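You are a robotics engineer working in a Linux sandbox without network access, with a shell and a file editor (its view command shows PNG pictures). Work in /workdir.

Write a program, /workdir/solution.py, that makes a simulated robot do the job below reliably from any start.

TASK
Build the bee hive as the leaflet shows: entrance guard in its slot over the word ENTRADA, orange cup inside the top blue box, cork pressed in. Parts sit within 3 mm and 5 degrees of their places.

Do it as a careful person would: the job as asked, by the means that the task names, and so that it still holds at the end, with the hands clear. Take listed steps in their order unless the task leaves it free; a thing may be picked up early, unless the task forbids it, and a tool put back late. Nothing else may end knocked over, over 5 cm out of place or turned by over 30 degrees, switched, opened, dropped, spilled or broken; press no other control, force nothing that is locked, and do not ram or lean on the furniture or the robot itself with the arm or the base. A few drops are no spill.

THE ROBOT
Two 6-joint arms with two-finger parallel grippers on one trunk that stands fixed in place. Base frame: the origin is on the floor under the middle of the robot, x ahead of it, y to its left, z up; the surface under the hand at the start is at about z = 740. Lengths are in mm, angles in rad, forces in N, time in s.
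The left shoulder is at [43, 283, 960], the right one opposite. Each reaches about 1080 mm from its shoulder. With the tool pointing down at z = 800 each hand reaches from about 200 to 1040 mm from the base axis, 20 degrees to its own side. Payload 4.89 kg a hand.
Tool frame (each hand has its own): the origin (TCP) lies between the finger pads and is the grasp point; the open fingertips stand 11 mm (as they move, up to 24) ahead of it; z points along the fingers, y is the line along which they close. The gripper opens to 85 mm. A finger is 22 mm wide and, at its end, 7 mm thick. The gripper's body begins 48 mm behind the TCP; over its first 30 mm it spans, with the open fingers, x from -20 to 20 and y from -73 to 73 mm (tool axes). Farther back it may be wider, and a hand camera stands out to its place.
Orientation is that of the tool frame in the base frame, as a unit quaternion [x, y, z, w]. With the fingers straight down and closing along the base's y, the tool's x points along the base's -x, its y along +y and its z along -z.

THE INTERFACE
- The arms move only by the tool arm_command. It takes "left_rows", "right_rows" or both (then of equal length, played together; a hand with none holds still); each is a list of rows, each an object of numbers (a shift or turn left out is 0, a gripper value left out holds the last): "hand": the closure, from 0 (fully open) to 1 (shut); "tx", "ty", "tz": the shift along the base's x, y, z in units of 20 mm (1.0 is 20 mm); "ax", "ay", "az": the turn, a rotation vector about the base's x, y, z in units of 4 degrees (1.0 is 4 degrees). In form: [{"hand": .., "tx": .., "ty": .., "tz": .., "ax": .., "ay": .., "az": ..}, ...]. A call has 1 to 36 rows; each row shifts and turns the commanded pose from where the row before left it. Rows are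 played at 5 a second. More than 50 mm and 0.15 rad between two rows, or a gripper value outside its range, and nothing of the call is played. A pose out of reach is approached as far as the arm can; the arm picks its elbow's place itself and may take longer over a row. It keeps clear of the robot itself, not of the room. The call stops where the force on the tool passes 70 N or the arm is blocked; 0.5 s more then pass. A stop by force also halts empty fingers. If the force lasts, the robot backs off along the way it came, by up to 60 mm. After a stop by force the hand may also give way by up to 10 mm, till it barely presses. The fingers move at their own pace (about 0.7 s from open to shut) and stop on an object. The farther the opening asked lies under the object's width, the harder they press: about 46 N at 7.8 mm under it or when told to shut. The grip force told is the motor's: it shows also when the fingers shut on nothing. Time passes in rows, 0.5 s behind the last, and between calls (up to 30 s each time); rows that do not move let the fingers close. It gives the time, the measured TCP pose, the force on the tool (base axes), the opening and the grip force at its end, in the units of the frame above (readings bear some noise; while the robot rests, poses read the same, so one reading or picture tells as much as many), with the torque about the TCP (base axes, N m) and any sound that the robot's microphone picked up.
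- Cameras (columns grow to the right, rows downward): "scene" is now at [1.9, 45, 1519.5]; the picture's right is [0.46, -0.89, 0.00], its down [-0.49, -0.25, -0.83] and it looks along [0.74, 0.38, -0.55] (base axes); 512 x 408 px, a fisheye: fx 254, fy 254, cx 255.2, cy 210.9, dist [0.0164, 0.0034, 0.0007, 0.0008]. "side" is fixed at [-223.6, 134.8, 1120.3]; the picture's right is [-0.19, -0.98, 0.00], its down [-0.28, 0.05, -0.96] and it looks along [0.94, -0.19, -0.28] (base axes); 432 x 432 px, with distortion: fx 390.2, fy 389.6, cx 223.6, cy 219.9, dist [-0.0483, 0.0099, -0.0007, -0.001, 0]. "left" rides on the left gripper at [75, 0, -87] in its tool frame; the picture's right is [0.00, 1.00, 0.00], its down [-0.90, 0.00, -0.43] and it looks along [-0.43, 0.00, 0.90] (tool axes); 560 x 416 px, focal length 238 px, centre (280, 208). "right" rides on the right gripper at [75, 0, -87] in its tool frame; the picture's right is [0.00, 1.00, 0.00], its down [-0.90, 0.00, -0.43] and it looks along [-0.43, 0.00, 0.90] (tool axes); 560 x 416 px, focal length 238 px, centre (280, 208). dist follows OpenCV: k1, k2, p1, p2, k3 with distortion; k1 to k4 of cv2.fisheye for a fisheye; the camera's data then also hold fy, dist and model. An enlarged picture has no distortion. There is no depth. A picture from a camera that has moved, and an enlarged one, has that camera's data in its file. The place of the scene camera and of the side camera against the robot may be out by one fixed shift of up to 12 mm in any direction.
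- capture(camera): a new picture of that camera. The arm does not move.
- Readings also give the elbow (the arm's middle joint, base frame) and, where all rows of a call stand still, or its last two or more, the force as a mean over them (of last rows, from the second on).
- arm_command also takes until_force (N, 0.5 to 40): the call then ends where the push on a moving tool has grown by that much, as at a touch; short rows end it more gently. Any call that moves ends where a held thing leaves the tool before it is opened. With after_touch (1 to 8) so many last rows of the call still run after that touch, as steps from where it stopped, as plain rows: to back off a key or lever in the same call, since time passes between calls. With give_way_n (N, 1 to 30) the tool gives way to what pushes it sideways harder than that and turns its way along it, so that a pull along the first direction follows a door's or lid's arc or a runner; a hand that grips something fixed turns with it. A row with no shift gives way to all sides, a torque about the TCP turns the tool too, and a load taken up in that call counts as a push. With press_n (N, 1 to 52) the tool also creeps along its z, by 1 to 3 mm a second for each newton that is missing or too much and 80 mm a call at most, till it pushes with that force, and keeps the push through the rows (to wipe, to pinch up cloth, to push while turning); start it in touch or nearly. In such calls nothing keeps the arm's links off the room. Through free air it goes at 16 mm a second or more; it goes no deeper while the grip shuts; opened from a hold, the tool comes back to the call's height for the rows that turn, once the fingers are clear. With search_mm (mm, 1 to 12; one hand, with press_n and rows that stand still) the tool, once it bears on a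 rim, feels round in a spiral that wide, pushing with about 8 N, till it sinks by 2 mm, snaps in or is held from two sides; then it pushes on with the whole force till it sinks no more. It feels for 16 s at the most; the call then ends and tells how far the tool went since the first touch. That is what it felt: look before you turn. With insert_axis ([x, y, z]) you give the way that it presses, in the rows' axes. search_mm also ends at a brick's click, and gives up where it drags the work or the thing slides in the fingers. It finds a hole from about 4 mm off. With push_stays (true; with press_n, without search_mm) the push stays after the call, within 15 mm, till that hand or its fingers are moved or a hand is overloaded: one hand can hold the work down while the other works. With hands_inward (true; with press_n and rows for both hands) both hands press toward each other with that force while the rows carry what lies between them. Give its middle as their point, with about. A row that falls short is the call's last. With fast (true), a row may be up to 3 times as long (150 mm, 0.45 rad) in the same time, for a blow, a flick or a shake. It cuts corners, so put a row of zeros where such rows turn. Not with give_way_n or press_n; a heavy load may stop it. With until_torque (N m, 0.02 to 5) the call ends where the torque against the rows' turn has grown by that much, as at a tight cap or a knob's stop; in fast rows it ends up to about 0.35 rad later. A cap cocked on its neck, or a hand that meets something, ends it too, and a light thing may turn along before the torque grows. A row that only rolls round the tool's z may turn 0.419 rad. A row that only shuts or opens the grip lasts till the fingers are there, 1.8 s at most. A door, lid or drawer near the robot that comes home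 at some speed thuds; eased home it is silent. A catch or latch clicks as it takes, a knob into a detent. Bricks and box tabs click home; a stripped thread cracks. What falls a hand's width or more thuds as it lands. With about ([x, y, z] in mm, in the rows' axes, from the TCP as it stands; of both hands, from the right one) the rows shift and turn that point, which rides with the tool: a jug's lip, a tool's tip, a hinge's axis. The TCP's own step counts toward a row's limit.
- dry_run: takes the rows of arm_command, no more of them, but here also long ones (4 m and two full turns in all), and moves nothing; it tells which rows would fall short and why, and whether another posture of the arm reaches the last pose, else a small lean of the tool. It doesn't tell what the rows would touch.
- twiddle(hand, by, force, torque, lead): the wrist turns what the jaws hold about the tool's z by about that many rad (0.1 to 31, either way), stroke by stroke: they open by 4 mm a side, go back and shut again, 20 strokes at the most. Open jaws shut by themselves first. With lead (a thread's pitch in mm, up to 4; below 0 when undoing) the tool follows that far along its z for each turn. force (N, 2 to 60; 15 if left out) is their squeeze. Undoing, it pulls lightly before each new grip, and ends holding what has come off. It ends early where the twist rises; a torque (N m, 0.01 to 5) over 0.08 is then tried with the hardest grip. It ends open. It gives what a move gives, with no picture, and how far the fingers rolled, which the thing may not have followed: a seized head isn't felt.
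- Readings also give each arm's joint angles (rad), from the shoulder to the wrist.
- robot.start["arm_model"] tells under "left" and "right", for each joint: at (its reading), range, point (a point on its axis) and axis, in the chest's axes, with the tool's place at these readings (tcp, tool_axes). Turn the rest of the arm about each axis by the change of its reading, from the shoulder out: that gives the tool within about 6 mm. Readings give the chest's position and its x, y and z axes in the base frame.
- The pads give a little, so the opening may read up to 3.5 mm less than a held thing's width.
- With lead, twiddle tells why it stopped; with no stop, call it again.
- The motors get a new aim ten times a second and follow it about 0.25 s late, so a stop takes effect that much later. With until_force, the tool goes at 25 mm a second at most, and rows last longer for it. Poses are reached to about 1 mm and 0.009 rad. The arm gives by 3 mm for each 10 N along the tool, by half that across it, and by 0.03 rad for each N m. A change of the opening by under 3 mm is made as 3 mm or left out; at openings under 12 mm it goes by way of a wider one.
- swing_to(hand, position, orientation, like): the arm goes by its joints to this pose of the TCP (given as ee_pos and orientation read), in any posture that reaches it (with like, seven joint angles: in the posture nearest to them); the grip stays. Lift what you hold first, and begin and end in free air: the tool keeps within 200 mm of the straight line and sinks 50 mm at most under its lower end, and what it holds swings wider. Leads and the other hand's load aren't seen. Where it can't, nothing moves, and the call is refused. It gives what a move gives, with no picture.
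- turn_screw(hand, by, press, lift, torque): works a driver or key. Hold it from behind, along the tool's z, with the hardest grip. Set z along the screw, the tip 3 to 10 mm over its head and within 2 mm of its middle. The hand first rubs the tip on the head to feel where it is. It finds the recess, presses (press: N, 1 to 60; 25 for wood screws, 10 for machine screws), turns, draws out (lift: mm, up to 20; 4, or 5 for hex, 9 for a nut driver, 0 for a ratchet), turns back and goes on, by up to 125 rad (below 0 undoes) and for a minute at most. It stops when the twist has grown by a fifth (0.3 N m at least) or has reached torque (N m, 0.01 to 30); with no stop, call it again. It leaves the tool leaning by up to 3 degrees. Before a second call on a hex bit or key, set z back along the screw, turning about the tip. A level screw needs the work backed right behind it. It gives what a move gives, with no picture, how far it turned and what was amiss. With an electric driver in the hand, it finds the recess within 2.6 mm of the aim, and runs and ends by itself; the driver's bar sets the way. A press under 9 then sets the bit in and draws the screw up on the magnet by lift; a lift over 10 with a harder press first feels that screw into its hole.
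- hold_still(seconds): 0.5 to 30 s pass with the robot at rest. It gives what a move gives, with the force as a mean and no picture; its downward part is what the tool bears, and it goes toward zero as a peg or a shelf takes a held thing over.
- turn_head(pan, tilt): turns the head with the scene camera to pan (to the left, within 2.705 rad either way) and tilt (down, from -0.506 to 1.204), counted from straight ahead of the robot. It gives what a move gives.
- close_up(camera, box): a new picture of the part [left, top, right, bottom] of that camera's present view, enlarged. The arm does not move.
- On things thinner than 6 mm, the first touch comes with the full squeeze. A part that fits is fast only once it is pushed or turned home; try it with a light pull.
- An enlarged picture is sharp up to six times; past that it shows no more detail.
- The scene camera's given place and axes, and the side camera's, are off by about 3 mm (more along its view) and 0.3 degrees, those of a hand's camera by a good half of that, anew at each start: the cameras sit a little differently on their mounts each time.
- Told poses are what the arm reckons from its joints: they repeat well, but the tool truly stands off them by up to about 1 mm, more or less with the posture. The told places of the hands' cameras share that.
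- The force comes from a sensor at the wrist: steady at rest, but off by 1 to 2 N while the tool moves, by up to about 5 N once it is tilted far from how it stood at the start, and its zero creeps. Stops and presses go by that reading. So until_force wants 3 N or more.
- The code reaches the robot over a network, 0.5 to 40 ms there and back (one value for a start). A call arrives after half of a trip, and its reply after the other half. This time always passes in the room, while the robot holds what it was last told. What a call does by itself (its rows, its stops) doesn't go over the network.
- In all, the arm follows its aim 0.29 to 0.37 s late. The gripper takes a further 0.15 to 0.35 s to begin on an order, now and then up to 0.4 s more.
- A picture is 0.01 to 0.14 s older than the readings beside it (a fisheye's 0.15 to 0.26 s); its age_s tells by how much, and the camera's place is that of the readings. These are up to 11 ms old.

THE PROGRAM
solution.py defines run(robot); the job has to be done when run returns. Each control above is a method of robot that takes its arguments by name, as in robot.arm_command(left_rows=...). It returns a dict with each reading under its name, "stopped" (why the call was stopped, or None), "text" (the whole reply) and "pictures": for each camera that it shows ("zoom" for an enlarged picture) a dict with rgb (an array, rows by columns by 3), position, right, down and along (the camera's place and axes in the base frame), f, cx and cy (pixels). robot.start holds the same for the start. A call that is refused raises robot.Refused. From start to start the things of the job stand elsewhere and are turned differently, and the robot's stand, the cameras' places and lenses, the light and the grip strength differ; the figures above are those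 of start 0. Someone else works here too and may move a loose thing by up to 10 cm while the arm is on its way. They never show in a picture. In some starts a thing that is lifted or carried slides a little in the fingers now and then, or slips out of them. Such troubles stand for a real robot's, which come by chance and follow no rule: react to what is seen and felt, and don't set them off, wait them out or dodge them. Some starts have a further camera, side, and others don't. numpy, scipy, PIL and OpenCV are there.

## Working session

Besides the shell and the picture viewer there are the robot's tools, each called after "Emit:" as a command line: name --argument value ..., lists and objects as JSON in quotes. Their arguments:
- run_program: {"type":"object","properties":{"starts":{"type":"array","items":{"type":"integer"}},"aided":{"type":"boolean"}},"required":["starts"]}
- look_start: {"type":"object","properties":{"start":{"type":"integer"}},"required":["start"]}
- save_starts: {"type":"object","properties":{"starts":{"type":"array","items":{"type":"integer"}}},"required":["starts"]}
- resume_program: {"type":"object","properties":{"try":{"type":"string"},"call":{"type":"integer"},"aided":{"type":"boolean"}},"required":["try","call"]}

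Start 0 reads:
time: 0.0
left_ee_pos: [586.9, 222.0, 994.5]
left_orientation: [0.0, 1.0, 0.0, 0.0]
left_ft_force: [0.0, 0.0, 0.0]
left_wrist_torque: [0.0, 0.0, 0.0]
left_finger_gap: 85.2
left_grip_force: 0.0
left_joint angles: [0.119, 0.192, 0.0, 1.747, 1.939, 1.571, 0.12]
left_elbow: [139.1, 402.9, 1376.9]
right_ee_pos: [648.6, -285.4, 1019.7]
right_orientation: [0.0, 1.0, 0.0, 0.0]
right_ft_force: [0.0, 0.0, 0.0]
right_wrist_torque: [0.0, 0.0, 0.0]
right_finger_gap: 85.2
right_grip_force: 0.1
right_joint angles: [0.0, 0.267, 0.0, 1.585, 1.852, 1.571, 0.0]
right_elbow: [172.0, -413.1, 1370.0]
chest position: [-0.0, -0.2, 959.9]
chest axes: [[1.0, 0.0002, 0.0], [-0.0002, 1.0, 0.0], [0.0, 0.0, 1.0]]
head pan, tilt: [0.473, 0.586]
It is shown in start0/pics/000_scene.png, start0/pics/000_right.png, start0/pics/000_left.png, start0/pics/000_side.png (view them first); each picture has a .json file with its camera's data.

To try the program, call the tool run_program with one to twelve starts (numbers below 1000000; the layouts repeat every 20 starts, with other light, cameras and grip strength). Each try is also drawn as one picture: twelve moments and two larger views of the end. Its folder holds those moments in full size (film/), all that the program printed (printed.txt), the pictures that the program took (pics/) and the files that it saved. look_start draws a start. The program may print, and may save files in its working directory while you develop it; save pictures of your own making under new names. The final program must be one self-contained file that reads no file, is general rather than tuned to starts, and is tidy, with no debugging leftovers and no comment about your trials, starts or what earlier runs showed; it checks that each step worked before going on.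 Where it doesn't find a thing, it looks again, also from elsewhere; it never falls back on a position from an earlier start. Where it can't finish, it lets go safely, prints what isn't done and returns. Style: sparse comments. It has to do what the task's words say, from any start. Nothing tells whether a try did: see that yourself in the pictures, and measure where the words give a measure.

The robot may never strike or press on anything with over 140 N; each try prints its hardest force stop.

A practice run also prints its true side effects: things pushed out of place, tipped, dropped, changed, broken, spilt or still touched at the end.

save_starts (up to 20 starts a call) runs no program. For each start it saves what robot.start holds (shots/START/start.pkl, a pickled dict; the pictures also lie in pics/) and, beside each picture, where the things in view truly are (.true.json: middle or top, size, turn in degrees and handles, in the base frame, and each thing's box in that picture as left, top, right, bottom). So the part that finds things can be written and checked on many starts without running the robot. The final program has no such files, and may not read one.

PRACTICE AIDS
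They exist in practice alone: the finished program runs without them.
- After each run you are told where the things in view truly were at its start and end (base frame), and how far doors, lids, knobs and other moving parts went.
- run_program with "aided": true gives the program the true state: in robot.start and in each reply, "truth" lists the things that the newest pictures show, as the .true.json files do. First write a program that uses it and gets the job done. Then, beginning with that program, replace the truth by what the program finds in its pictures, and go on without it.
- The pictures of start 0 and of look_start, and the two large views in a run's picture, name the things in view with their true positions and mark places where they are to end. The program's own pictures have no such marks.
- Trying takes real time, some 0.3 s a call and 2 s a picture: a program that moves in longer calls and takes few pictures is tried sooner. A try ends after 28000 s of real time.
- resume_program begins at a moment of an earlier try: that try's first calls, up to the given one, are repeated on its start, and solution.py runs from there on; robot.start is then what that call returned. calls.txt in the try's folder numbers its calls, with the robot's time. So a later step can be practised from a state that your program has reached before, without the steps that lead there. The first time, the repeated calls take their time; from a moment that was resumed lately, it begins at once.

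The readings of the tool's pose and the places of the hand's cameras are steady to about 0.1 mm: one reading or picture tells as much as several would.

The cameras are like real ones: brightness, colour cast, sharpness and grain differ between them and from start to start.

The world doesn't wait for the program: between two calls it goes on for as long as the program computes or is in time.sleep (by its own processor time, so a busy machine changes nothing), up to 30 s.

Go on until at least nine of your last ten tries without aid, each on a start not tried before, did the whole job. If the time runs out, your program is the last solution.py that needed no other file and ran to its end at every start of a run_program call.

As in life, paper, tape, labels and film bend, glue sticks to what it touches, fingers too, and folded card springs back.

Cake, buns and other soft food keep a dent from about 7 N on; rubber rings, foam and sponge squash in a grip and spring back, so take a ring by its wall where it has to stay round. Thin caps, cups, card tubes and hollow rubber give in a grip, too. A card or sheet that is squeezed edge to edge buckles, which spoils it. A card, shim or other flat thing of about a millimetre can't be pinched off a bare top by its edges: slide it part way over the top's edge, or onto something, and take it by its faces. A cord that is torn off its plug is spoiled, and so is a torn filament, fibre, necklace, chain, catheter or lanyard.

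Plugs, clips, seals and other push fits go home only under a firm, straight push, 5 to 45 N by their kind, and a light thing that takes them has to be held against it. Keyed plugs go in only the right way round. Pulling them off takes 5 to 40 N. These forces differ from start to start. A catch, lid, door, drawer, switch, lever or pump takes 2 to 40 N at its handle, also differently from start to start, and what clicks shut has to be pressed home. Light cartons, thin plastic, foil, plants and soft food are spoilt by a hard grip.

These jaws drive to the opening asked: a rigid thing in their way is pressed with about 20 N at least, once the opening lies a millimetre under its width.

```bash
cd /workdir; ls -laR . | head -60; cat start0/pics/*.json | head -150; nproc; free -g; python3 --version
```

```text
.:
total 16
drwxr-xr-x  4 agent agent 4096 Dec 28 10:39 .
drwxr-xr-x 22 root  root  4096 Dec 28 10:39 ..
drwxr-xr-x  2 agent agent 4096 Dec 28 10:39 pics
drwxr-xr-x  3 agent agent 4096 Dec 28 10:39 start0

./pics:
total 8
drwxr-xr-x 2 agent agent 4096 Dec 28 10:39 .
drwxr-xr-x 4 agent agent 4096 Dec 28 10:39 ..

./start0:
total 12
drwxr-xr-x 3 agent agent 4096 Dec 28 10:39 .
drwxr-xr-x 4 agent agent 4096 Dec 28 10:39 ..
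drwxr-xr-x 2 agent agent 4096 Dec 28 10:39 pics

./start0/pics:
total 1420
drwxr-xr-x 2 agent agent   4096 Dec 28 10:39 .
drwxr-xr-x 3 agent agent   4096 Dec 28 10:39 ..
-rw-r--r-- 1 agent agent    192 Jan  1  1970 000_left.json
-rw-r--r-- 1 agent agent 369207 Jan  1  1970 000_left.png
-rw-r--r-- 1 agent agent    193 Jan  1  1970 000_right.json
-rw-r--r-- 1 agent agent 350232 Jan  1  1970 000_right.png
-rw-r--r-- 1 agent agent    268 Jan  1  1970 000_scene.json
-rw-r--r-- 1 agent agent 387808 Jan  1  1970 000_scene.png
-rw-r--r-- 1 agent agent    277 Jan  1  1970 000_side.json
-rw-r--r-- 1 agent agent 314840 Jan  1  1970 000_side.png
{"position": [511.8, 221.8, 1080.9], "right": [-0.0015, 1.0, 0.0005], "down": [0.9027, 0.0012, 0.4303], "along": [0.4303, 0.001, -0.9027], "f": 237.7, "cx": 280.0, "cy": 208.0, "age_s": 0.103}{"position": [574.3, -285.3, 1107.1], "right": [-0.0019, 1.0, 0.001], "down": [0.9026, 0.0013, 0.4303], "along": [0.4303, 0.0017, -0.9026], "f": 237.7, "cx": 280.0, "cy": 208.0, "age_s": 0.117}{"position": [1.9, 45.0, 1519.5], "right": [0.4555, -0.8902, 0.0], "down": [-0.4922, -0.2519, -0.8332], "along": [0.7418, 0.3796, -0.5529], "f": 254.0, "cx": 255.2, "cy": 210.9, "fy": 254.0, "dist": [0.0164, 0.0034, 0.0007, 0.0008], "model": "fisheye", "age_s": 0.232}{"position": [-223.6, 134.8, 1120.3], "right": [-0.1936, -0.9811, 0.0], "down": [-0.2759, 0.0544, -0.9596], "along": [0.9415, -0.1858, -0.2812], "f": 390.2, "cx": 223.6, "cy": 219.9, "fy": 389.6, "dist": [-0.0483, 0.0099, -0.0007, -0.001, 0], "model": "radial", "age_s": 0.108}2
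               total        used        free      shared  buff/cache   available
Mem:               3           0           3           0           0           3
Swap:              0           0           0
Python 3.13.15
```

View /workdir/start0/pics/000_scene.png

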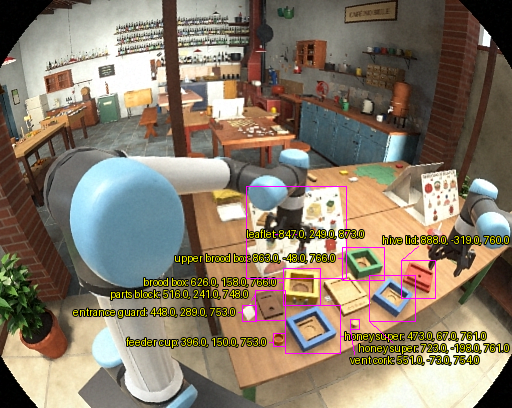

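View /workdir/start0/pics/000_right.png

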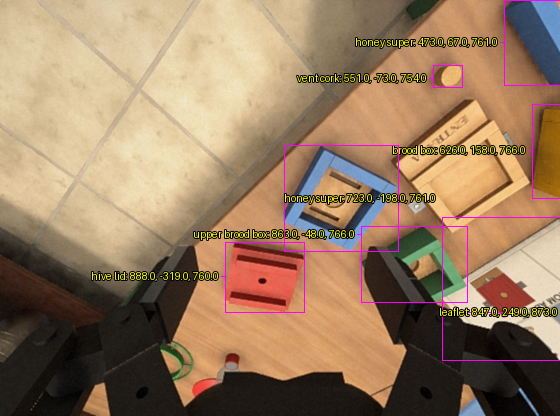

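View /workdir/start0/pics/000_left.png

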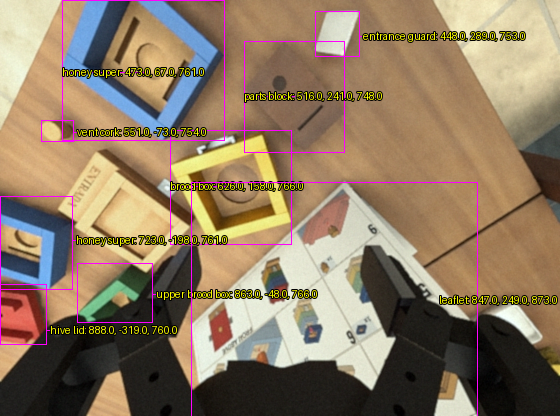

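View /workdir/start0/pics/000_side.png

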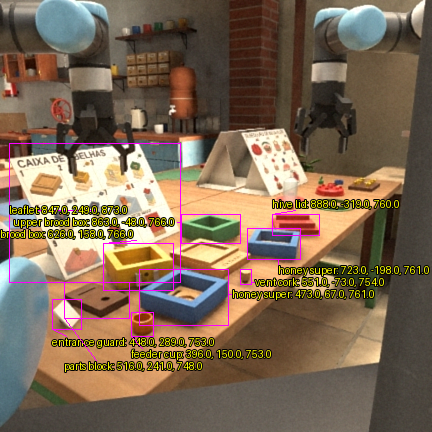

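Emit:
save_starts --starts '[0,1,2,3,4,5,6,7,8,9,10,11,12,13,14,15,16,17,18,19]'

```text
shots/0: start.pkl, pics/000_scene.true.json, pics/000_right.true.json, pics/000_left.true.json, pics/000_side.true.json
shots/1: start.pkl, pics/000_scene.true.json, pics/000_right.true.json, pics/000_left.true.json, pics/000_side.true.json
shots/2: start.pkl, pics/000_scene.true.json, pics/000_right.true.json, pics/000_left.true.json, pics/000_side.true.json
shots/3: start.pkl, pics/000_scene.true.json, pics/000_right.true.json, pics/000_left.true.json, pics/000_side.true.json
shots/4: start.pkl, pics/000_scene.true.json, pics/000_right.true.json, pics/000_left.true.json, pics/000_side.true.json
shots/5: start.pkl, pics/000_scene.true.json, pics/000_right.true.json, pics/000_left.true.json, pics/000_side.true.json
shots/6: start.pkl, pics/000_scene.true.json, pics/000_right.true.json, pics/000_left.true.json, pics/000_side.true.json
shots/7: start.pkl, pics/000_scene.true.json, pics/000_right.true.json, pics/000_left.true.json, pics/000_side.true.json
shots/8: start.pkl, pics/000_scene.true.json, pics/000_right.true.json, pics/000_left.true.json, pics/000_side.true.json
shots/9: start.pkl, pics/000_scene.true.json, pics/000_right.true.json, pics/000_left.true.json, pics/000_side.true.json
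shots/10: start.pkl, pics/000_scene.true.json, pics/000_right.true.json, pics/000_left.true.json, pics/000_side.true.json
shots/11: start.pkl, pics/000_scene.true.json, pics/000_right.true.json, pics/000_left.true.json, pics/000_side.true.json
shots/12: start.pkl, pics/000_scene.true.json, pics/000_right.true.json, pics/000_left.true.json, pics/000_side.true.json
shots/13: start.pkl, pics/000_scene.true.json, pics/000_right.true.json, pics/000_left.true.json, pics/000_side.true.json
shots/14: start.pkl, pics/000_scene.true.json, pics/000_right.true.json, pics/000_left.true.json, pics/000_side.true.json
shots/15: start.pkl, pics/000_scene.true.json, pics/000_right.true.json, pics/000_left.true.json, pics/000_side.true.json
shots/16: start.pkl, pics/000_scene.true.json, pics/000_right.true.json, pics/000_left.true.json, pics/000_side.true.json
shots/17: start.pkl, pics/000_scene.true.json, pics/000_right.true.json, pics/000_left.true.json, pics/000_side.true.json
shots/18: start.pkl, pics/000_scene.true.json, pics/000_right.true.json, pics/000_left.true.json, pics/000_side.true.json
shots/19: start.pkl, pics/000_scene.true.json, pics/000_right.true.json, pics/000_left.true.json, pics/000_side.true.json
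```

```bash
cd /workdir; ls shots/0 shots/0/pics; cat shots/0/pics/000_scene.true.json; echo; python3 -c "
import pickle
s=pickle.load(open('shots/0/start.pkl','rb'))
for k,v in s.items():
    if k=='pictures':
        for c,p in v.items(): print(c,{a:(b if a!='rgb' else b.shape) for a,b in p.items()})
    else: print(k,':',v)
"; pip list 2>/dev/null; which gcc g++ cc clang
```

```text
shots/0:
pics
start.pkl

shots/0/pics:
000_left.json
000_left.png
000_left.true.json
000_right.json
000_right.png
000_right.true.json
000_scene.json
000_scene.png
000_scene.true.json
000_side.json
000_side.png
000_side.true.json
{"time_s": 0.0, "things": [{"name": "entrance guard", "centre": [448.0, 289.0, 753.0], "size": [40.0, 20.0, 44.0], "yaw": 162.0, "tilt": 38, "foot_top_z": [730.0, 777.0], "box": [242, 305, 256, 321]}, {"name": "brood box", "centre": [626.0, 158.0, 766.0], "size": [124.0, 132.0, 52.0], "yaw": -73.0, "tilt": 0, "foot_top_z": [740.0, 792.0], "box": [283, 268, 320, 305]}, {"name": "upper brood box", "centre": [863.0, -48.0, 766.0], "size": [124.0, 124.0, 52.0], "yaw": -51.0, "tilt": 0, "foot_top_z": [740.0, 792.0], "box": [342, 247, 384, 280]}, {"name": "honey super", "centre": [473.0, 67.0, 761.0], "size": [124.0, 124.0, 42.0], "yaw": -130.0, "tilt": 0, "foot_top_z": [740.0, 782.0], "box": [285, 305, 340, 353]}, {"name": "honey super", "centre": [723.0, -198.0, 761.0], "size": [124.0, 124.0, 42.0], "yaw": 154.0, "tilt": 0, "foot_top_z": [740.0, 782.0], "box": [369, 275, 415, 321]}, {"name": "feeder cup", "centre": [396.0, 150.0, 753.0], "size": [36.0, 36.0, 26.0], "yaw": -41.0, "tilt": 0, "foot_top_z": [740.0, 766.0], "box": [273, 333, 285, 346]}, {"name": "hive lid", "centre": [888.0, -319.0, 760.0], "size": [128.0, 128.0, 40.0], "yaw": 168.0, "tilt": 0, "foot_top_z":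 [740.0, 780.0], "box": [401, 260, 435, 298]}, {"name": "vent cork", "centre": [551.0, -73.0, 754.0], "size": [24.0, 24.0, 28.0], "yaw": 122.0, "tilt": 0, "foot_top_z": [740.0, 768.0], "box": [350, 319, 359, 329]}, {"name": "parts block", "centre": [516.0, 241.0, 748.0], "size": [70.0, 110.0, 17.0], "yaw": -45.0, "tilt": 0, "foot_top_z": [740.0, 757.0], "box": [255, 290, 285, 320]}, {"name": "leaflet", "centre": [847.0, 249.0, 873.0], "size": [420.0, 193.0, 265.0], "yaw": -42.0, "tilt": 0, "foot_top_z": [740.0, 1005.0], "box": [246, 186, 346, 278]}]}
stopped : None
text : time: 0.0
left_ee_pos: [586.9, 222.0, 994.5]
left_orientation: [0.0, 1.0, 0.0, 0.0]
left_ft_force: [0.0, 0.0, 0.0]
left_wrist_torque: [0.0, 0.0, 0.0]
left_finger_gap: 85.2
left_grip_force: 0.0
left_joint angles: [0.119, 0.192, 0.0, 1.747, 1.939, 1.571, 0.12]
left_elbow: [139.1, 402.9, 1376.9]
right_ee_pos: [648.6, -285.4, 1019.7]
right_orientation: [0.0, 1.0, 0.0, 0.0]
right_ft_force: [0.0, 0.0, 0.0]
right_wrist_torque: [0.0, 0.0, 0.0]
right_finger_gap: 85.2
right_grip_force: 0.1
right_joint angles: [0.0, 0.267, 0.0, 1.585, 1.852, 1.571, 0.0]
right_elbow: [172.0, -413.1, 1370.0]
chest position: [-0.0, -0.2, 959.9]
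chest axes: [[1.0, 0.0002, 0.0], [-0.0002, 1.0, 0.0], [0.0, 0.0, 1.0]]
head pan, tilt: [0.473, 0.586]
time : 0.0
left_ee_pos : [586.9, 222.0, 994.5]
left_orientation : [0.0, 1.0, 0.0, 0.0]
left_ft_force : [0.0, 0.0, 0.0]
left_wrist_torque : [0.0, 0.0, 0.0]
left_finger_gap : 85.2
left_grip_force : 0.0
left_joint angles : [0.119, 0.192, 0.0, 1.747, 1.939, 1.571, 0.12]
left_elbow : [139.1, 402.9, 1376.9]
right_ee_pos : [648.6, -285.4, 1019.7]
right_orientation : [0.0, 1.0, 0.0, 0.0]
right_ft_force : [0.0, 0.0, 0.0]
right_wrist_torque : [0.0, 0.0, 0.0]
right_finger_gap : 85.2
right_grip_force : 0.1
right_joint angles : [0.0, 0.267, 0.0, 1.585, 1.852, 1.571, 0.0]
right_elbow : [172.0, -413.1, 1370.0]
chest position : [-0.0, -0.2, 959.9]
chest axes : [[1.0, 0.0002, 0.0], [-0.0002, 1.0, 0.0], [0.0, 0.0, 1.0]]
head pan, tilt : [0.473, 0.586]
scene {'position': array([   1.9,   45. , 1519.5]), 'right': array([ 0.4555, -0.8902,  0.    ]), 'down': array([-0.4922, -0.2519, -0.8332]), 'along': array([ 0.7418,  0.3796, -0.5529]), 'f': 254.0, 'cx': 255.2, 'cy': 210.9, 'fy': 254.0, 'dist': array([0.0164, 0.0034, 0.0007, 0.0008]), 'model': 'fisheye', 'age_s': 0.232, 'rgb': (408, 512, 3)}
right {'position': array([ 574.3, -285.3, 1107.1]), 'right': array([-0.0019,  1.    ,  0.001 ]), 'down': array([0.9026, 0.0013, 0.4303]), 'along': array([ 0.4303,  0.0017, -0.9026]), 'f': 237.7, 'cx': 280.0, 'cy': 208.0, 'age_s': 0.117, 'rgb': (416, 560, 3)}
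left {'position': array([ 511.8,  221.8, 1080.9]), 'right': array([-1.5e-03,  1.0e+00,  5.0e-04]), 'down': array([0.9027, 0.0012, 0.4303]), 'along': array([ 0.4303,  0.001 , -0.9027]), 'f': 237.7, 'cx': 280.0, 'cy': 208.0, 'age_s': 0.103, 'rgb': (416, 560, 3)}
side {'position': array([-223.6,  134.8, 1120.3]), 'right': array([-0.1936, -0.9811,  0.    ]), 'down': array([-0.2759,  0.0544, -0.9596]), 'along': array([ 0.9415, -0.1858, -0.2812]), 'f': 390.2, 'cx': 223.6, 'cy': 219.9, 'fy': 389.6, 'dist': array([-0.0483,  0.0099, -0.0007, -0.001 ,  0.    ]), 'model': 'radial', 'age_s': 0.108, 'rgb': (432, 432, 3)}
arm_model : {'left': {'at': [0.11956, 0.19164, 0.0, 1.74655, 1.93854, 1.5708, 0.1199], 'range': [[-2.96706, 2.96706], [-1.65806, 1.95477], [0.0, 0.0], [0.03491, 2.86234], [-1.15192, 4.76475], [-2.96706, 2.96706], [-3.05433, 3.05433]], 'point': [[60.0, 420.0, 0.0], [43.5, 283.0, 0.0], [43.5, 283.0, 0.0], [139.6, 403.4, 417.2], [502.8, 359.8, 276.4], [487.6, 233.7, 276.4], [586.9, 221.7, 176.4]], 'axis': [[0.0, 0.0, -1.0], [0.1192, 0.9929, 0.0], [0.0, 0.0, 0.0], [0.1192, 0.9929, 0.0], [-0.1192, -0.9929, 0.0], [0.9929, -0.1192, 0.0002], [-0.0002, 0.0, 1.0]], 'slides': [False, False, False, False, False, False, False], 'tcp': [587.0, 221.7, 34.4], 'tool_axes': [[-1.0, -0.0004, -0.0002], [-0.0004, 1.0, 0.0], [0.0002, 0.0, -1.0]]}, 'right': {'at': [0.00035, 0.26634, 0.0, 1.58476, 1.8511, 1.57045, -0.00035], 'range': [[-2.96706, 2.96706], [-1.65806, 1.95477], [0.0, 0.0], [0.03491, 2.86234], [-1.15192, 4.76475], [-2.96706, 2.96706], [-3.05433, 3.05433]], 'point': [[60.0, -420.0, 0.0], [60.0, -282.0, 0.0], [60.0, -282.0, 0.0], [171.8, -413.0, 410.0], [548.5, -412.9, 301.6], [548.5, -285.9, 301.6], [648.5, -285.8, 201.6]], 'axis': [[0.0, 0.0, 1.0], [-0.0003, 1.0, 0.0], [0.0, 0.0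, 0.0], [-0.0003, 1.0, 0.0], [0.0003, -1.0, 0.0], [-1.0, -0.0003, -0.0001], [0.0001, 0.0004, -1.0]], 'slides': [False, False, False, False, False, False, False], 'tcp': [648.5, -285.7, 59.6], 'tool_axes': [[-1.0, -0.0007, -0.0001], [-0.0007, 1.0, 0.0004], [0.0001, 0.0004, -1.0]]}}which: no gcc in (/usr/local/sbin:/usr/local/bin:/usr/sbin:/usr/bin:/sbin:/bin)
which: no g++ in (/usr/local/sbin:/usr/local/bin:/usr/sbin:/usr/bin:/sbin:/bin)
which: no cc in (/usr/local/sbin:/usr/local/bin:/usr/sbin:/usr/bin:/sbin:/bin)
which: no clang in (/usr/local/sbin:/usr/local/bin:/usr/sbin:/usr/bin:/sbin:/bin)
```

```bash
cd /workdir; python3 -c "
import numpy, scipy, cv2, PIL; print(numpy.__version__, scipy.__version__, cv2.__version__, PIL.__version__)
import importlib
for m in ['matplotlib','sklearn','skimage','torch','numba','mujoco']:
    try: importlib.import_module(m); print(m,'yes')
    except Exception as e: print(m,'no')
"
python3 - <<'E'
import json,glob,pickle,os
for i in range(20):
    s=pickle.load(open(f'shots/{i}/start.pkl','rb'))
    th={}
    for f in glob.glob(f'shots/{i}/pics/*.true.json'):
        for t in json.load(open(f))['things']:
            th[(t['name'],tuple(t['centre']))]=t
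    print('== start',i,list(s['pictures']),s['left_ee_pos'],s['right_ee_pos'],s['head pan, tilt'])
    for k in sorted(th):
        t=th[k]; print('   ',t['name'],t['centre'],t['size'],t['yaw'],t['tilt'],t['foot_top_z'], {a:b for a,b in t.items() if a not in ('name','centre','size','yaw','tilt','foot_top_z','box')} or '')
E
```

```text
2.3.5 1.16.1 4.12.0 12.3.0
matplotlib no
sklearn no
skimage no
torch no
numba no
mujoco yes
== start 0 ['scene', 'right', 'left', 'side'] [586.9, 222.0, 994.5] [648.6, -285.4, 1019.7] [0.473, 0.586]
    brood box [626.0, 158.0, 766.0] [124.0, 132.0, 52.0] -73.0 0 [740.0, 792.0] 
    entrance guard [448.0, 289.0, 753.0] [40.0, 20.0, 44.0] 162.0 38 [730.0, 777.0] 
    feeder cup [396.0, 150.0, 753.0] [36.0, 36.0, 26.0] -41.0 0 [740.0, 766.0] 
    hive lid [888.0, -319.0, 760.0] [128.0, 128.0, 40.0] 168.0 0 [740.0, 780.0] 
    honey super [473.0, 67.0, 761.0] [124.0, 124.0, 42.0] -130.0 0 [740.0, 782.0] 
    honey super [723.0, -198.0, 761.0] [124.0, 124.0, 42.0] 154.0 0 [740.0, 782.0] 
    leaflet [847.0, 249.0, 873.0] [420.0, 193.0, 265.0] -42.0 0 [740.0, 1005.0] 
    parts block [516.0, 241.0, 748.0] [70.0, 110.0, 17.0] -45.0 0 [740.0, 757.0] 
    upper brood box [863.0, -48.0, 766.0] [124.0, 124.0, 52.0] -51.0 0 [740.0, 792.0] 
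    vent cork [551.0, -73.0, 754.0] [24.0, 24.0, 28.0] 122.0 0 [740.0, 768.0] 
== start 1 ['scene', 'right', 'left', 'side'] [542.0, 143.8, 1037.9] [490.0, -272.1, 1091.7] [0.068, 0.878]
    brood box [861.0, 125.0, 766.0] [124.0, 132.0, 52.0] -90.0 0 [740.0, 792.0] 
    entrance guard [660.0, 308.0, 753.0] [40.0, 20.0, 44.0] -94.0 38 [730.0, 777.0] 
    feeder cup [914.0, -44.0, 753.0] [36.0, 36.0, 26.0] -54.0 0 [740.0, 766.0] 
    hive lid [904.0, -342.0, 760.0] [128.0, 128.0, 40.0] 178.0 0 [740.0, 780.0] 
    honey super [673.0, -290.0, 761.0] [124.0, 124.0, 42.0] -9.0 0 [740.0, 782.0] 
    honey super [677.0, 135.0, 761.0] [124.0, 124.0, 42.0] -151.0 0 [740.0, 782.0] 
    parts block [835.0, 255.0, 748.0] [70.0, 110.0, 17.0] -90.0 0 [740.0, 757.0] 
    upper brood box [879.0, -177.0, 766.0] [124.0, 124.0, 52.0] -12.0 0 [740.0, 792.0] 
    vent cork [992.0, 248.0, 754.0] [24.0, 24.0, 28.0] 63.0 0 [740.0, 768.0] 
== start 2 ['scene', 'right', 'left', 'side'] [543.5, 135.4, 1020.8] [604.2, -345.2, 1038.7] [0.012, 0.764]
    brood box [856.0, 176.0, 766.0] [124.0, 132.0, 52.0] -100.0 0 [740.0, 792.0] 
    entrance guard [913.0, 57.0, 753.0] [40.0, 20.0, 44.0] -162.0 38 [730.0, 777.0] 
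    feeder bottle [830.0, -595.0, 822.0] [56.0, 56.0, 164.0] 180.0 0 [740.0, 904.0] 
    feeder cup [622.0, 6.0, 753.0] [36.0, 36.0, 26.0] -115.0 0 [740.0, 766.0] 
    hive lid [738.0, -336.0, 760.0] [128.0, 128.0, 40.0] 52.0 0 [740.0, 780.0] 
    honey super [671.0, -145.0, 761.0] [124.0, 124.0, 42.0] -100.0 0 [740.0, 782.0] 
    honey super [671.0, 195.0, 761.0] [124.0, 124.0, 42.0] -89.0 0 [740.0, 782.0] 
    parts block [835.0, 305.0, 748.0] [70.0, 110.0, 17.0] -90.0 0 [740.0, 757.0] 
    upper brood box [865.0, -144.0, 766.0] [124.0, 124.0, 52.0] -70.0 0 [740.0, 792.0] 
    vent cork [633.0, 59.0, 754.0] [24.0, 24.0, 28.0] 100.0 0 [740.0, 768.0] 
== start 3 ['scene', 'right', 'left', 'side'] [606.7, 181.5, 1073.0] [679.9, -312.9, 1072.7] [-0.264, 1.1]
    brood box [898.0, 226.0, 766.0] [124.0, 132.0, 52.0] -14.0 0 [740.0, 792.0] 
    entrance guard [679.0, 442.0, 753.0] [40.0, 20.0, 44.0] 19.0 38 [730.0, 777.0] 
    feeder bottle [880.0, -545.0, 822.0] [56.0, 56.0, 164.0] 180.0 0 [740.0, 904.0] 
    feeder cup [677.0, 386.0, 753.0] [36.0, 36.0, 26.0] 27.0 0 [740.0, 766.0] 
    hive lid [895.0, -364.0, 760.0] [128.0, 128.0, 40.0] 165.0 0 [740.0, 780.0] 
    honey super [737.0, 253.0, 761.0] [124.0, 124.0, 42.0] -173.0 0 [740.0, 782.0] 
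    honey super [749.0, -188.0, 761.0] [124.0, 124.0, 42.0] 1.0 0 [740.0, 782.0] 
    upper brood box [934.0, -90.0, 766.0] [124.0, 124.0, 52.0] 13.0 0 [740.0, 792.0] 
    vent cork [658.0, 91.0, 754.0] [24.0, 24.0, 28.0] -8.0 0 [740.0, 768.0] 
== start 4 ['scene', 'right', 'left', 'side'] [643.8, 61.2, 988.3] [595.9, -431.6, 1093.1] [-0.002, 0.866]
    brood box [912.0, 35.0, 766.0] [124.0, 132.0, 52.0] -91.0 0 [740.0, 792.0] 
    entrance guard [781.0, 224.0, 753.0] [40.0, 20.0, 44.0] 58.0 38 [730.0, 777.0] 
    feeder cup [705.0, 152.0, 753.0] [36.0, 36.0, 26.0] 66.0 0 [740.0, 766.0] 
    hive lid [946.0, -482.0, 760.0] [128.0, 128.0, 40.0] -26.0 0 [740.0, 780.0] 
    honey super [717.0, -1.0, 761.0] [124.0, 124.0, 42.0] 10.0 0 [740.0, 782.0] 
    honey super [734.0, -284.0, 761.0] [124.0, 124.0, 42.0] -109.0 0 [740.0, 782.0] 
    parts block [885.0, 155.0, 748.0] [70.0, 110.0, 17.0] -90.0 0 [740.0, 757.0] 
    upper brood box [907.0, -283.0, 766.0] [124.0, 124.0, 52.0] 167.0 0 [740.0, 792.0] 
    vent cork [661.0, -167.0, 754.0] [24.0, 24.0, 28.0] -6.0 0 [740.0, 768.0] 
== start 5 ['scene', 'right', 'left', 'side'] [532.2, 176.3, 1074.3] [514.8, -222.5, 1085.4] [-0.044, 1.018]
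    brood box [894.0, 152.0, 766.0] [124.0, 132.0, 52.0] -91.0 0 [740.0, 792.0] 
    entrance guard [904.0, 431.0, 753.0] [40.0, 20.0, 44.0] -123.0 38 [730.0, 777.0] 
    feeder cup [689.0, 317.0, 753.0] [36.0, 36.0, 26.0] 84.0 0 [740.0, 766.0] 
    hive lid [881.0, -308.0, 760.0] [128.0, 128.0, 40.0] -15.0 0 [740.0, 780.0] 
    honey super [669.0, -219.0, 761.0] [124.0, 124.0, 42.0] -112.0 0 [740.0, 782.0] 
    honey super [682.0, 165.0, 761.0] [124.0, 124.0, 42.0] 46.0 0 [740.0, 782.0] 
    upper brood box [845.0, -132.0, 766.0] [124.0, 124.0, 52.0] 18.0 0 [740.0, 792.0] 
    vent cork [903.0, 26.0, 754.0] [24.0, 24.0, 28.0] 101.0 0 [740.0, 768.0] 
== start 6 ['scene', 'right', 'left', 'side'] [641.8, 80.8, 1000.4] [523.2, -347.7, 1065.4] [-0.122, 0.78]
    brood box [825.0, 81.0, 766.0] [124.0, 132.0, 52.0] -79.0 0 [740.0, 792.0] 
    entrance guard [606.0, 227.0, 753.0] [40.0, 20.0, 44.0] -96.0 38 [730.0, 777.0] 
    feeder cup [637.0, 304.0, 753.0] [36.0, 36.0, 26.0] -61.0 0 [740.0, 766.0] 
    hive lid [833.0, -428.0, 760.0] [128.0, 128.0, 40.0] -171.0 0 [740.0, 780.0] 
    honey super [606.0, -419.0, 761.0] [124.0, 124.0, 42.0] 178.0 0 [740.0, 782.0] 
    honey super [643.0, 69.0, 761.0] [124.0, 124.0, 42.0] -95.0 0 [740.0, 782.0] 
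    leaflet [1024.0, -90.0, 873.0] [420.0, 193.0, 265.0] -90.0 0 [740.0, 1005.0] 
    parts block [785.0, 205.0, 748.0] [70.0, 110.0, 17.0] -90.0 0 [740.0, 757.0] 
    upper brood box [800.0, -254.0, 766.0] [124.0, 124.0, 52.0] -79.0 0 [740.0, 792.0] 
    vent cork [884.0, 222.0, 754.0] [24.0, 24.0, 28.0] -120.0 0 [740.0, 768.0] 
== start 7 ['scene', 'right', 'left', 'side'] [593.1, 131.3, 1082.7] [632.3, -412.6, 1064.7] [0.257, 0.874]
    brood box [846.0, 163.0, 766.0] [124.0, 132.0, 52.0] 59.0 0 [740.0, 792.0] 
    entrance guard [690.0, 276.0, 753.0] [40.0, 20.0, 44.0] 179.0 38 [730.0, 777.0] 
    feeder bottle [830.0, -595.0, 822.0] [56.0, 56.0, 164.0] -180.0 0 [740.0, 904.0] 
    feeder cup [767.0, 391.0, 753.0] [36.0, 36.0, 26.0] -86.0 0 [740.0, 766.0] 
    hive lid [805.0, -362.0, 760.0] [128.0, 128.0, 40.0] -115.0 0 [740.0, 780.0] 
    honey super [653.0, 159.0, 761.0] [124.0, 124.0, 42.0] -25.0 0 [740.0, 782.0] 
    honey super [674.0, -165.0, 761.0] [124.0, 124.0, 42.0] -110.0 0 [740.0, 782.0] 
    parts block [835.0, 305.0, 748.0] [70.0, 110.0, 17.0] -90.0 0 [740.0, 757.0] 
    upper brood box [857.0, -143.0, 766.0] [124.0, 124.0, 52.0] 74.0 0 [740.0, 792.0] 
    vent cork [717.0, 318.0, 754.0] [24.0, 24.0, 28.0] 123.0 0 [740.0, 768.0] 
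== start 8 ['scene', 'right', 'left', 'side'] [545.7, 128.3, 1070.5] [640.1, -321.5, 1049.5] [-0.056, 0.792]
    brood box [837.0, 168.0, 766.0] [124.0, 132.0, 52.0] -95.0 0 [740.0, 792.0] 
    entrance guard [997.0, 204.0, 753.0] [40.0, 20.0, 44.0] -139.0 38 [730.0, 777.0] 
    feeder bottle [780.0, -595.0, 822.0] [56.0, 56.0, 164.0] 180.0 0 [740.0, 904.0] 
    feeder cup [705.0, 395.0, 753.0] [36.0, 36.0, 26.0] 8.0 0 [740.0, 766.0] 
    hive lid [721.0, -341.0, 760.0] [128.0, 128.0, 40.0] -44.0 0 [740.0, 780.0] 
    honey super [587.0, 130.0, 761.0] [124.0, 124.0, 42.0] 5.0 0 [740.0, 782.0] 
    honey super [640.0, -143.0, 761.0] [124.0, 124.0, 42.0] -91.0 0 [740.0, 782.0] 
    parts block [785.0, 305.0, 748.0] [70.0, 110.0, 17.0] -90.0 0 [740.0, 757.0] 
    upper brood box [817.0, -144.0, 766.0] [124.0, 124.0, 52.0] -53.0 0 [740.0, 792.0] 
    vent cork [614.0, 258.0, 754.0] [24.0, 24.0, 28.0] 141.0 0 [740.0, 768.0] 
== start 9 ['scene', 'right', 'left', 'side'] [542.7, 140.8, 1055.5] [545.5, -279.8, 1091.7] [-0.159, 0.99]
    brood box [774.0, 117.0, 766.0] [124.0, 132.0, 52.0] -96.0 0 [740.0, 792.0] 
    entrance guard [721.0, 325.0, 753.0] [40.0, 20.0, 44.0] 33.0 38 [730.0, 777.0] 
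    feeder cup [647.0, 244.0, 753.0] [36.0, 36.0, 26.0] 13.0 0 [740.0, 766.0] 
    hive lid [705.0, -390.0, 760.0] [128.0, 128.0, 40.0] -141.0 0 [740.0, 780.0] 
    honey super [585.0, 113.0, 761.0] [124.0, 124.0, 42.0] -5.0 0 [740.0, 782.0] 
    honey super [622.0, -202.0, 761.0] [124.0, 124.0, 42.0] 85.0 0 [740.0, 782.0] 
    parts block [785.0, 255.0, 748.0] [70.0, 110.0, 17.0] -90.0 0 [740.0, 757.0] 
    upper brood box [771.0, -212.0, 766.0] [124.0, 124.0, 52.0] -91.0 0 [740.0, 792.0] 
    vent cork [778.0, 349.0, 754.0] [24.0, 24.0, 28.0] -102.0 0 [740.0, 768.0] 
== start 10 ['scene', 'right', 'left', 'side'] [559.5, 38.8, 1082.9] [521.7, -419.8, 991.5] [0.01, 0.791]
    brood box [832.0, 129.0, 766.0] [124.0, 132.0, 52.0] -94.0 0 [740.0, 792.0] 
    entrance guard [858.0, -38.0, 753.0] [40.0, 20.0, 44.0] 93.0 38 [730.0, 777.0] 
    feeder bottle [780.0, -645.0, 822.0] [56.0, 56.0, 164.0] 180.0 0 [740.0, 904.0] 
    feeder cup [749.0, 346.0, 753.0] [36.0, 36.0, 26.0] -96.0 0 [740.0, 766.0] 
    hive lid [719.0, -387.0, 760.0] [128.0, 128.0, 40.0] -47.0 0 [740.0, 780.0] 
    honey super [598.0, -209.0, 761.0] [124.0, 124.0, 42.0] 95.0 0 [740.0, 782.0] 
    honey super [632.0, 170.0, 761.0] [124.0, 124.0, 42.0] -68.0 0 [740.0, 782.0] 
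    upper brood box [777.0, -202.0, 766.0] [124.0, 124.0, 52.0] -74.0 0 [740.0, 792.0] 
    vent cork [577.0, 299.0, 754.0] [24.0, 24.0, 28.0] -114.0 0 [740.0, 768.0] 
== start 11 ['scene', 'right', 'left', 'side'] [544.7, 132.9, 1039.0] [620.3, -450.2, 1080.4] [0.003, 0.801]
    brood box [843.0, 162.0, 766.0] [124.0, 132.0, 52.0] 5.0 0 [740.0, 792.0] 
    entrance guard [841.0, 47.0, 753.0] [40.0, 20.0, 44.0] -6.0 38 [730.0, 777.0] 
    feeder bottle [780.0, -595.0, 822.0] [56.0, 56.0, 164.0] 180.0 0 [740.0, 904.0] 
    feeder cup [632.0, 381.0, 753.0] [36.0, 36.0, 26.0] -35.0 0 [740.0, 766.0] 
    hive lid [667.0, -310.0, 760.0] [128.0, 128.0, 40.0] -87.0 0 [740.0, 780.0] 
    honey super [618.0, -123.0, 761.0] [124.0, 124.0, 42.0] -132.0 0 [740.0, 782.0] 
    honey super [644.0, 202.0, 761.0] [124.0, 124.0, 42.0] -92.0 0 [740.0, 782.0] 
    parts block [785.0, 305.0, 748.0] [70.0, 110.0, 17.0] -90.0 0 [740.0, 757.0] 
    perch ring [655.0, -730.0, 747.0] [177.0, 177.0, 16.0] -90.0 0 [739.0, 755.0] 
    upper brood box [820.0, -124.0, 766.0] [124.0, 124.0, 52.0] -146.0 0 [740.0, 792.0] 
    vent cork [583.0, 67.0, 754.0] [24.0, 24.0, 28.0] -97.0 0 [740.0, 768.0] 
== start 12 ['scene', 'right', 'left', 'side'] [544.9, 130.9, 1005.1] [627.5, -342.1, 1065.8] [0.066, 0.846]
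    brood box [811.0, 125.0, 766.0] [124.0, 132.0, 52.0] -90.0 0 [740.0, 792.0] 
    entrance guard [874.0, 343.0, 753.0] [40.0, 20.0, 44.0] -169.0 38 [730.0, 777.0] 
    feeder bottle [780.0, -645.0, 822.0] [56.0, 56.0, 164.0] 180.0 0 [740.0, 904.0] 
    feeder cup [575.0, 333.0, 753.0] [36.0, 36.0, 26.0] -131.0 0 [740.0, 766.0] 
    hive lid [659.0, -315.0, 760.0] [128.0, 128.0, 40.0] -89.0 0 [740.0, 780.0] 
    honey super [618.0, 183.0, 761.0] [124.0, 124.0, 42.0] -174.0 0 [740.0, 782.0] 
    honey super [679.0, -166.0, 761.0] [124.0, 124.0, 42.0] -180.0 0 [740.0, 782.0] 
    parts block [785.0, 255.0, 748.0] [70.0, 110.0, 17.0] -90.0 0 [740.0, 757.0] 
    upper brood box [815.0, -205.0, 766.0] [124.0, 124.0, 52.0] -90.0 0 [740.0, 792.0] 
    vent cork [694.0, 58.0, 754.0] [24.0, 24.0, 28.0] 75.0 0 [740.0, 768.0] 
== start 13 ['scene', 'right', 'left', 'side'] [549.0, 112.2, 1058.7] [671.6, -389.0, 1065.1] [0.035, 0.864]
    brood box [797.0, 130.0, 766.0] [124.0, 132.0, 52.0] -85.0 0 [740.0, 792.0] 
    entrance guard [746.0, 337.0, 753.0] [40.0, 20.0, 44.0] 105.0 38 [730.0, 777.0] 
    feeder bottle [780.0, -645.0, 822.0] [56.0, 56.0, 164.0] 180.0 0 [740.0, 904.0] 
    feeder cup [869.0, -60.0, 753.0] [36.0, 36.0, 26.0] -20.0 0 [740.0, 766.0] 
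    hive lid [754.0, -410.0, 760.0] [128.0, 128.0, 40.0] 66.0 0 [740.0, 780.0] 
    honey super [634.0, -172.0, 761.0] [124.0, 124.0, 42.0] 151.0 0 [740.0, 782.0] 
    honey super [644.0, 111.0, 761.0] [124.0, 124.0, 42.0] -95.0 0 [740.0, 782.0] 
    parts block [785.0, 255.0, 748.0] [70.0, 110.0, 17.0] -90.0 0 [740.0, 757.0] 
    upper brood box [825.0, -202.0, 766.0] [124.0, 124.0, 52.0] -91.0 0 [740.0, 792.0] 
    vent cork [691.0, 253.0, 754.0] [24.0, 24.0, 28.0] -77.0 0 [740.0, 768.0] 
== start 14 ['scene', 'right', 'left', 'side'] [645.0, 48.9, 1011.8] [601.0, -403.1, 1014.7] [-0.161, 1.148]
    brood box [844.0, 110.0, 766.0] [124.0, 132.0, 52.0] -151.0 0 [740.0, 792.0] 
    entrance guard [910.0, -23.0, 753.0] [40.0, 20.0, 44.0] -100.0 38 [730.0, 777.0] 
    feeder bottle [830.0, -645.0, 822.0] [56.0, 56.0, 164.0] -180.0 0 [740.0, 904.0] 
    feeder cup [708.0, 346.0, 753.0] [36.0, 36.0, 26.0] 114.0 0 [740.0, 766.0] 
    hive lid [797.0, -427.0, 760.0] [128.0, 128.0, 40.0] -134.0 0 [740.0, 780.0] 
    honey super [675.0, -227.0, 761.0] [124.0, 124.0, 42.0] -92.0 0 [740.0, 782.0] 
    honey super [677.0, 172.0, 761.0] [124.0, 124.0, 42.0] -90.0 0 [740.0, 782.0] 
    parts block [835.0, 255.0, 748.0] [70.0, 110.0, 17.0] -90.0 0 [740.0, 757.0] 
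    upper brood box [889.0, -206.0, 766.0] [124.0, 124.0, 52.0] -93.0 0 [740.0, 792.0] 
    vent cork [944.0, 275.0, 754.0] [24.0, 24.0, 28.0] -60.0 0 [740.0, 768.0] 
== start 15 ['scene', 'right', 'left', 'side'] [635.5, 183.0, 1088.3] [510.2, -234.0, 1082.1] [-0.002, 0.792]
    brood box [808.0, 200.0, 766.0] [124.0, 132.0, 52.0] -18.0 0 [740.0, 792.0] 
    entrance guard [544.0, 267.0, 753.0] [40.0, 20.0, 44.0] -115.0 38 [730.0, 777.0] 
    feeder cup [575.0, -27.0, 753.0] [36.0, 36.0, 26.0] 96.0 0 [740.0, 766.0] 
    hive lid [831.0, -304.0, 760.0] [128.0, 128.0, 40.0] 17.0 0 [740.0, 780.0] 
    honey super [624.0, -225.0, 761.0] [124.0, 124.0, 42.0] 141.0 0 [740.0, 782.0] 
    honey super [648.0, 225.0, 761.0] [124.0, 124.0, 42.0] -90.0 0 [740.0, 782.0] 
    parts block [785.0, 355.0, 748.0] [70.0, 110.0, 17.0] -90.0 0 [740.0, 757.0] 
    upper brood box [802.0, -122.0, 766.0] [124.0, 124.0, 52.0] -82.0 0 [740.0, 792.0] 
    vent cork [778.0, 426.0, 754.0] [24.0, 24.0, 28.0] -128.0 0 [740.0, 768.0] 
== start 16 ['scene', 'right', 'left', 'side'] [556.8, 61.6, 1053.5] [516.1, -349.7, 1090.3] [-0.115, 0.817]
    brood box [814.0, 59.0, 766.0] [124.0, 132.0, 52.0] -76.0 0 [740.0, 792.0] 
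    entrance guard [943.0, 161.0, 753.0] [40.0, 20.0, 44.0] 72.0 38 [730.0, 777.0] 
    feeder cup [808.0, 285.0, 753.0] [36.0, 36.0, 26.0] -73.0 0 [740.0, 766.0] 
    hive lid [924.0, -434.0, 760.0] [128.0, 128.0, 40.0] 91.0 0 [740.0, 780.0] 
    honey super [628.0, 82.0, 761.0] [124.0, 124.0, 42.0] -132.0 0 [740.0, 782.0] 
    honey super [653.0, -264.0, 761.0] [124.0, 124.0, 42.0] -101.0 0 [740.0, 782.0] 
    parts block [785.0, 205.0, 748.0] [70.0, 110.0, 17.0] -90.0 0 [740.0, 757.0] 
    upper brood box [804.0, -265.0, 766.0] [124.0, 124.0, 52.0] -91.0 0 [740.0, 792.0] 
    vent cork [558.0, -49.0, 754.0] [24.0, 24.0, 28.0] 124.0 0 [740.0, 768.0] 
== start 17 ['scene', 'right', 'left', 'side'] [613.9, 240.7, 1037.2] [556.4, -328.7, 1048.1] [0.117, 0.958]
    brood box [877.0, 176.0, 766.0] [124.0, 132.0, 52.0] -82.0 0 [740.0, 792.0] 
    entrance guard [755.0, 385.0, 753.0] [40.0, 20.0, 44.0] 81.0 38 [730.0, 777.0] 
    feeder cup [693.0, 363.0, 753.0] [36.0, 36.0, 26.0] 24.0 0 [740.0, 766.0] 
    hive lid [886.0, -407.0, 760.0] [128.0, 128.0, 40.0] -128.0 0 [740.0, 780.0] 
    honey super [679.0, 180.0, 761.0] [124.0, 124.0, 42.0] 51.0 0 [740.0, 782.0] 
    honey super [686.0, -220.0, 761.0] [124.0, 124.0, 42.0] -17.0 0 [740.0, 782.0] 
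    parts block [835.0, 305.0, 748.0] [70.0, 110.0, 17.0] -90.0 0 [740.0, 757.0] 
    upper brood box [858.0, -170.0, 766.0] [124.0, 124.0, 52.0] -15.0 0 [740.0, 792.0] 
    vent cork [959.0, 339.0, 754.0] [24.0, 24.0, 28.0] 32.0 0 [740.0, 768.0] 
== start 18 ['scene', 'right', 'left', 'side'] [554.4, 83.7, 1022.1] [568.3, -531.5, 1084.9] [-0.342, 0.944]
    brood box [801.0, -3.0, 766.0] [124.0, 132.0, 52.0] -102.0 0 [740.0, 792.0] 
    entrance guard [904.0, 173.0, 753.0] [40.0, 20.0, 44.0] -10.0 38 [730.0, 777.0] 
    feeder bottle [780.0, -745.0, 822.0] [56.0, 56.0, 164.0] 180.0 0 [740.0, 904.0] 
    feeder cup [556.0, -152.0, 753.0] [36.0, 36.0, 26.0] -61.0 0 [740.0, 766.0] 
    hive lid [687.0, -540.0, 760.0] [128.0, 128.0, 40.0] -115.0 0 [740.0, 780.0] 
    honey super [635.0, 65.0, 761.0] [124.0, 124.0, 42.0] 97.0 0 [740.0, 782.0] 
    honey super [658.0, -323.0, 761.0] [124.0, 124.0, 42.0] 116.0 0 [740.0, 782.0] 
    parts block [794.0, 161.0, 748.0] [70.0, 110.0, 17.0] -87.0 0 [740.0, 757.0] 
    upper brood box [848.0, -290.0, 766.0] [124.0, 124.0, 52.0] -97.0 0 [740.0, 792.0] 
    vent cork [842.0, 230.0, 752.0] [24.0, 24.0, 28.0] -178.0 90 [738.0, 766.0] 
== start 19 ['scene', 'right', 'left', 'side'] [559.3, 35.5, 1055.0] [507.9, -411.9, 1039.8] [-0.316, 0.859]
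    brood box [862.0, -12.0, 766.0] [124.0, 132.0, 52.0] 164.0 0 [740.0, 792.0] 
    entrance guard [828.0, 238.0, 753.0] [40.0, 20.0, 44.0] -11.0 38 [730.0, 777.0] 
    feeder cup [715.0, 185.0, 753.0] [36.0, 36.0, 26.0] 24.0 0 [740.0, 766.0] 
    hive lid [731.0, -499.0, 760.0] [128.0, 128.0, 40.0] -44.0 0 [740.0, 780.0] 
    honey super [656.0, -322.0, 761.0] [124.0, 124.0, 42.0] -94.0 0 [740.0, 782.0] 
    honey super [688.0, 46.0, 761.0] [124.0, 124.0, 42.0] -102.0 0 [740.0, 782.0] 
    parts block [835.0, 155.0, 748.0] [70.0, 110.0, 17.0] -90.0 0 [740.0, 757.0] 
    upper brood box [848.0, -318.0, 766.0] [124.0, 124.0, 52.0] -85.0 0 [740.0, 792.0] 
    vent cork [857.0, 89.0, 752.0] [24.0, 24.0, 28.0] 3.0 90 [735.0, 768.0] 
```

```bash
cd /workdir; mkdir -p dev view; cat > dev/mont.py <<'E'
import sys,pickle,numpy as np,cv2
def load(i): return pickle.load(open(f'/workdir/shots/{i}/start.pkl','rb'))
def grid(ims,cols):
    h=max(i.shape[0] for i in ims); w=max(i.shape[1] for i in ims)
    rows=(len(ims)+cols-1)//cols
    out=np.zeros((rows*h,cols*w,3),np.uint8)
    for k,im in enumerate(ims):
        r,c=divmod(k,cols); out[r*h:r*h+im.shape[0],c*w:c*w+im.shape[1]]=im
    return out
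def save(p,im): cv2.imwrite(p,im[...,::-1])
if __name__=='__main__':
    for a in (0,10):
        ims=[]
        for i in range(a,a+10):
            im=load(i)['pictures']['scene']['rgb'].copy()
            cv2.putText(im,str(i),(10,30),0,1,(255,255,0),2); ims.append(im)
        save(f'/workdir/view/scene{a}.png',grid(ims,4))
E
python3 dev/mont.py
```

```text
(no output)
```

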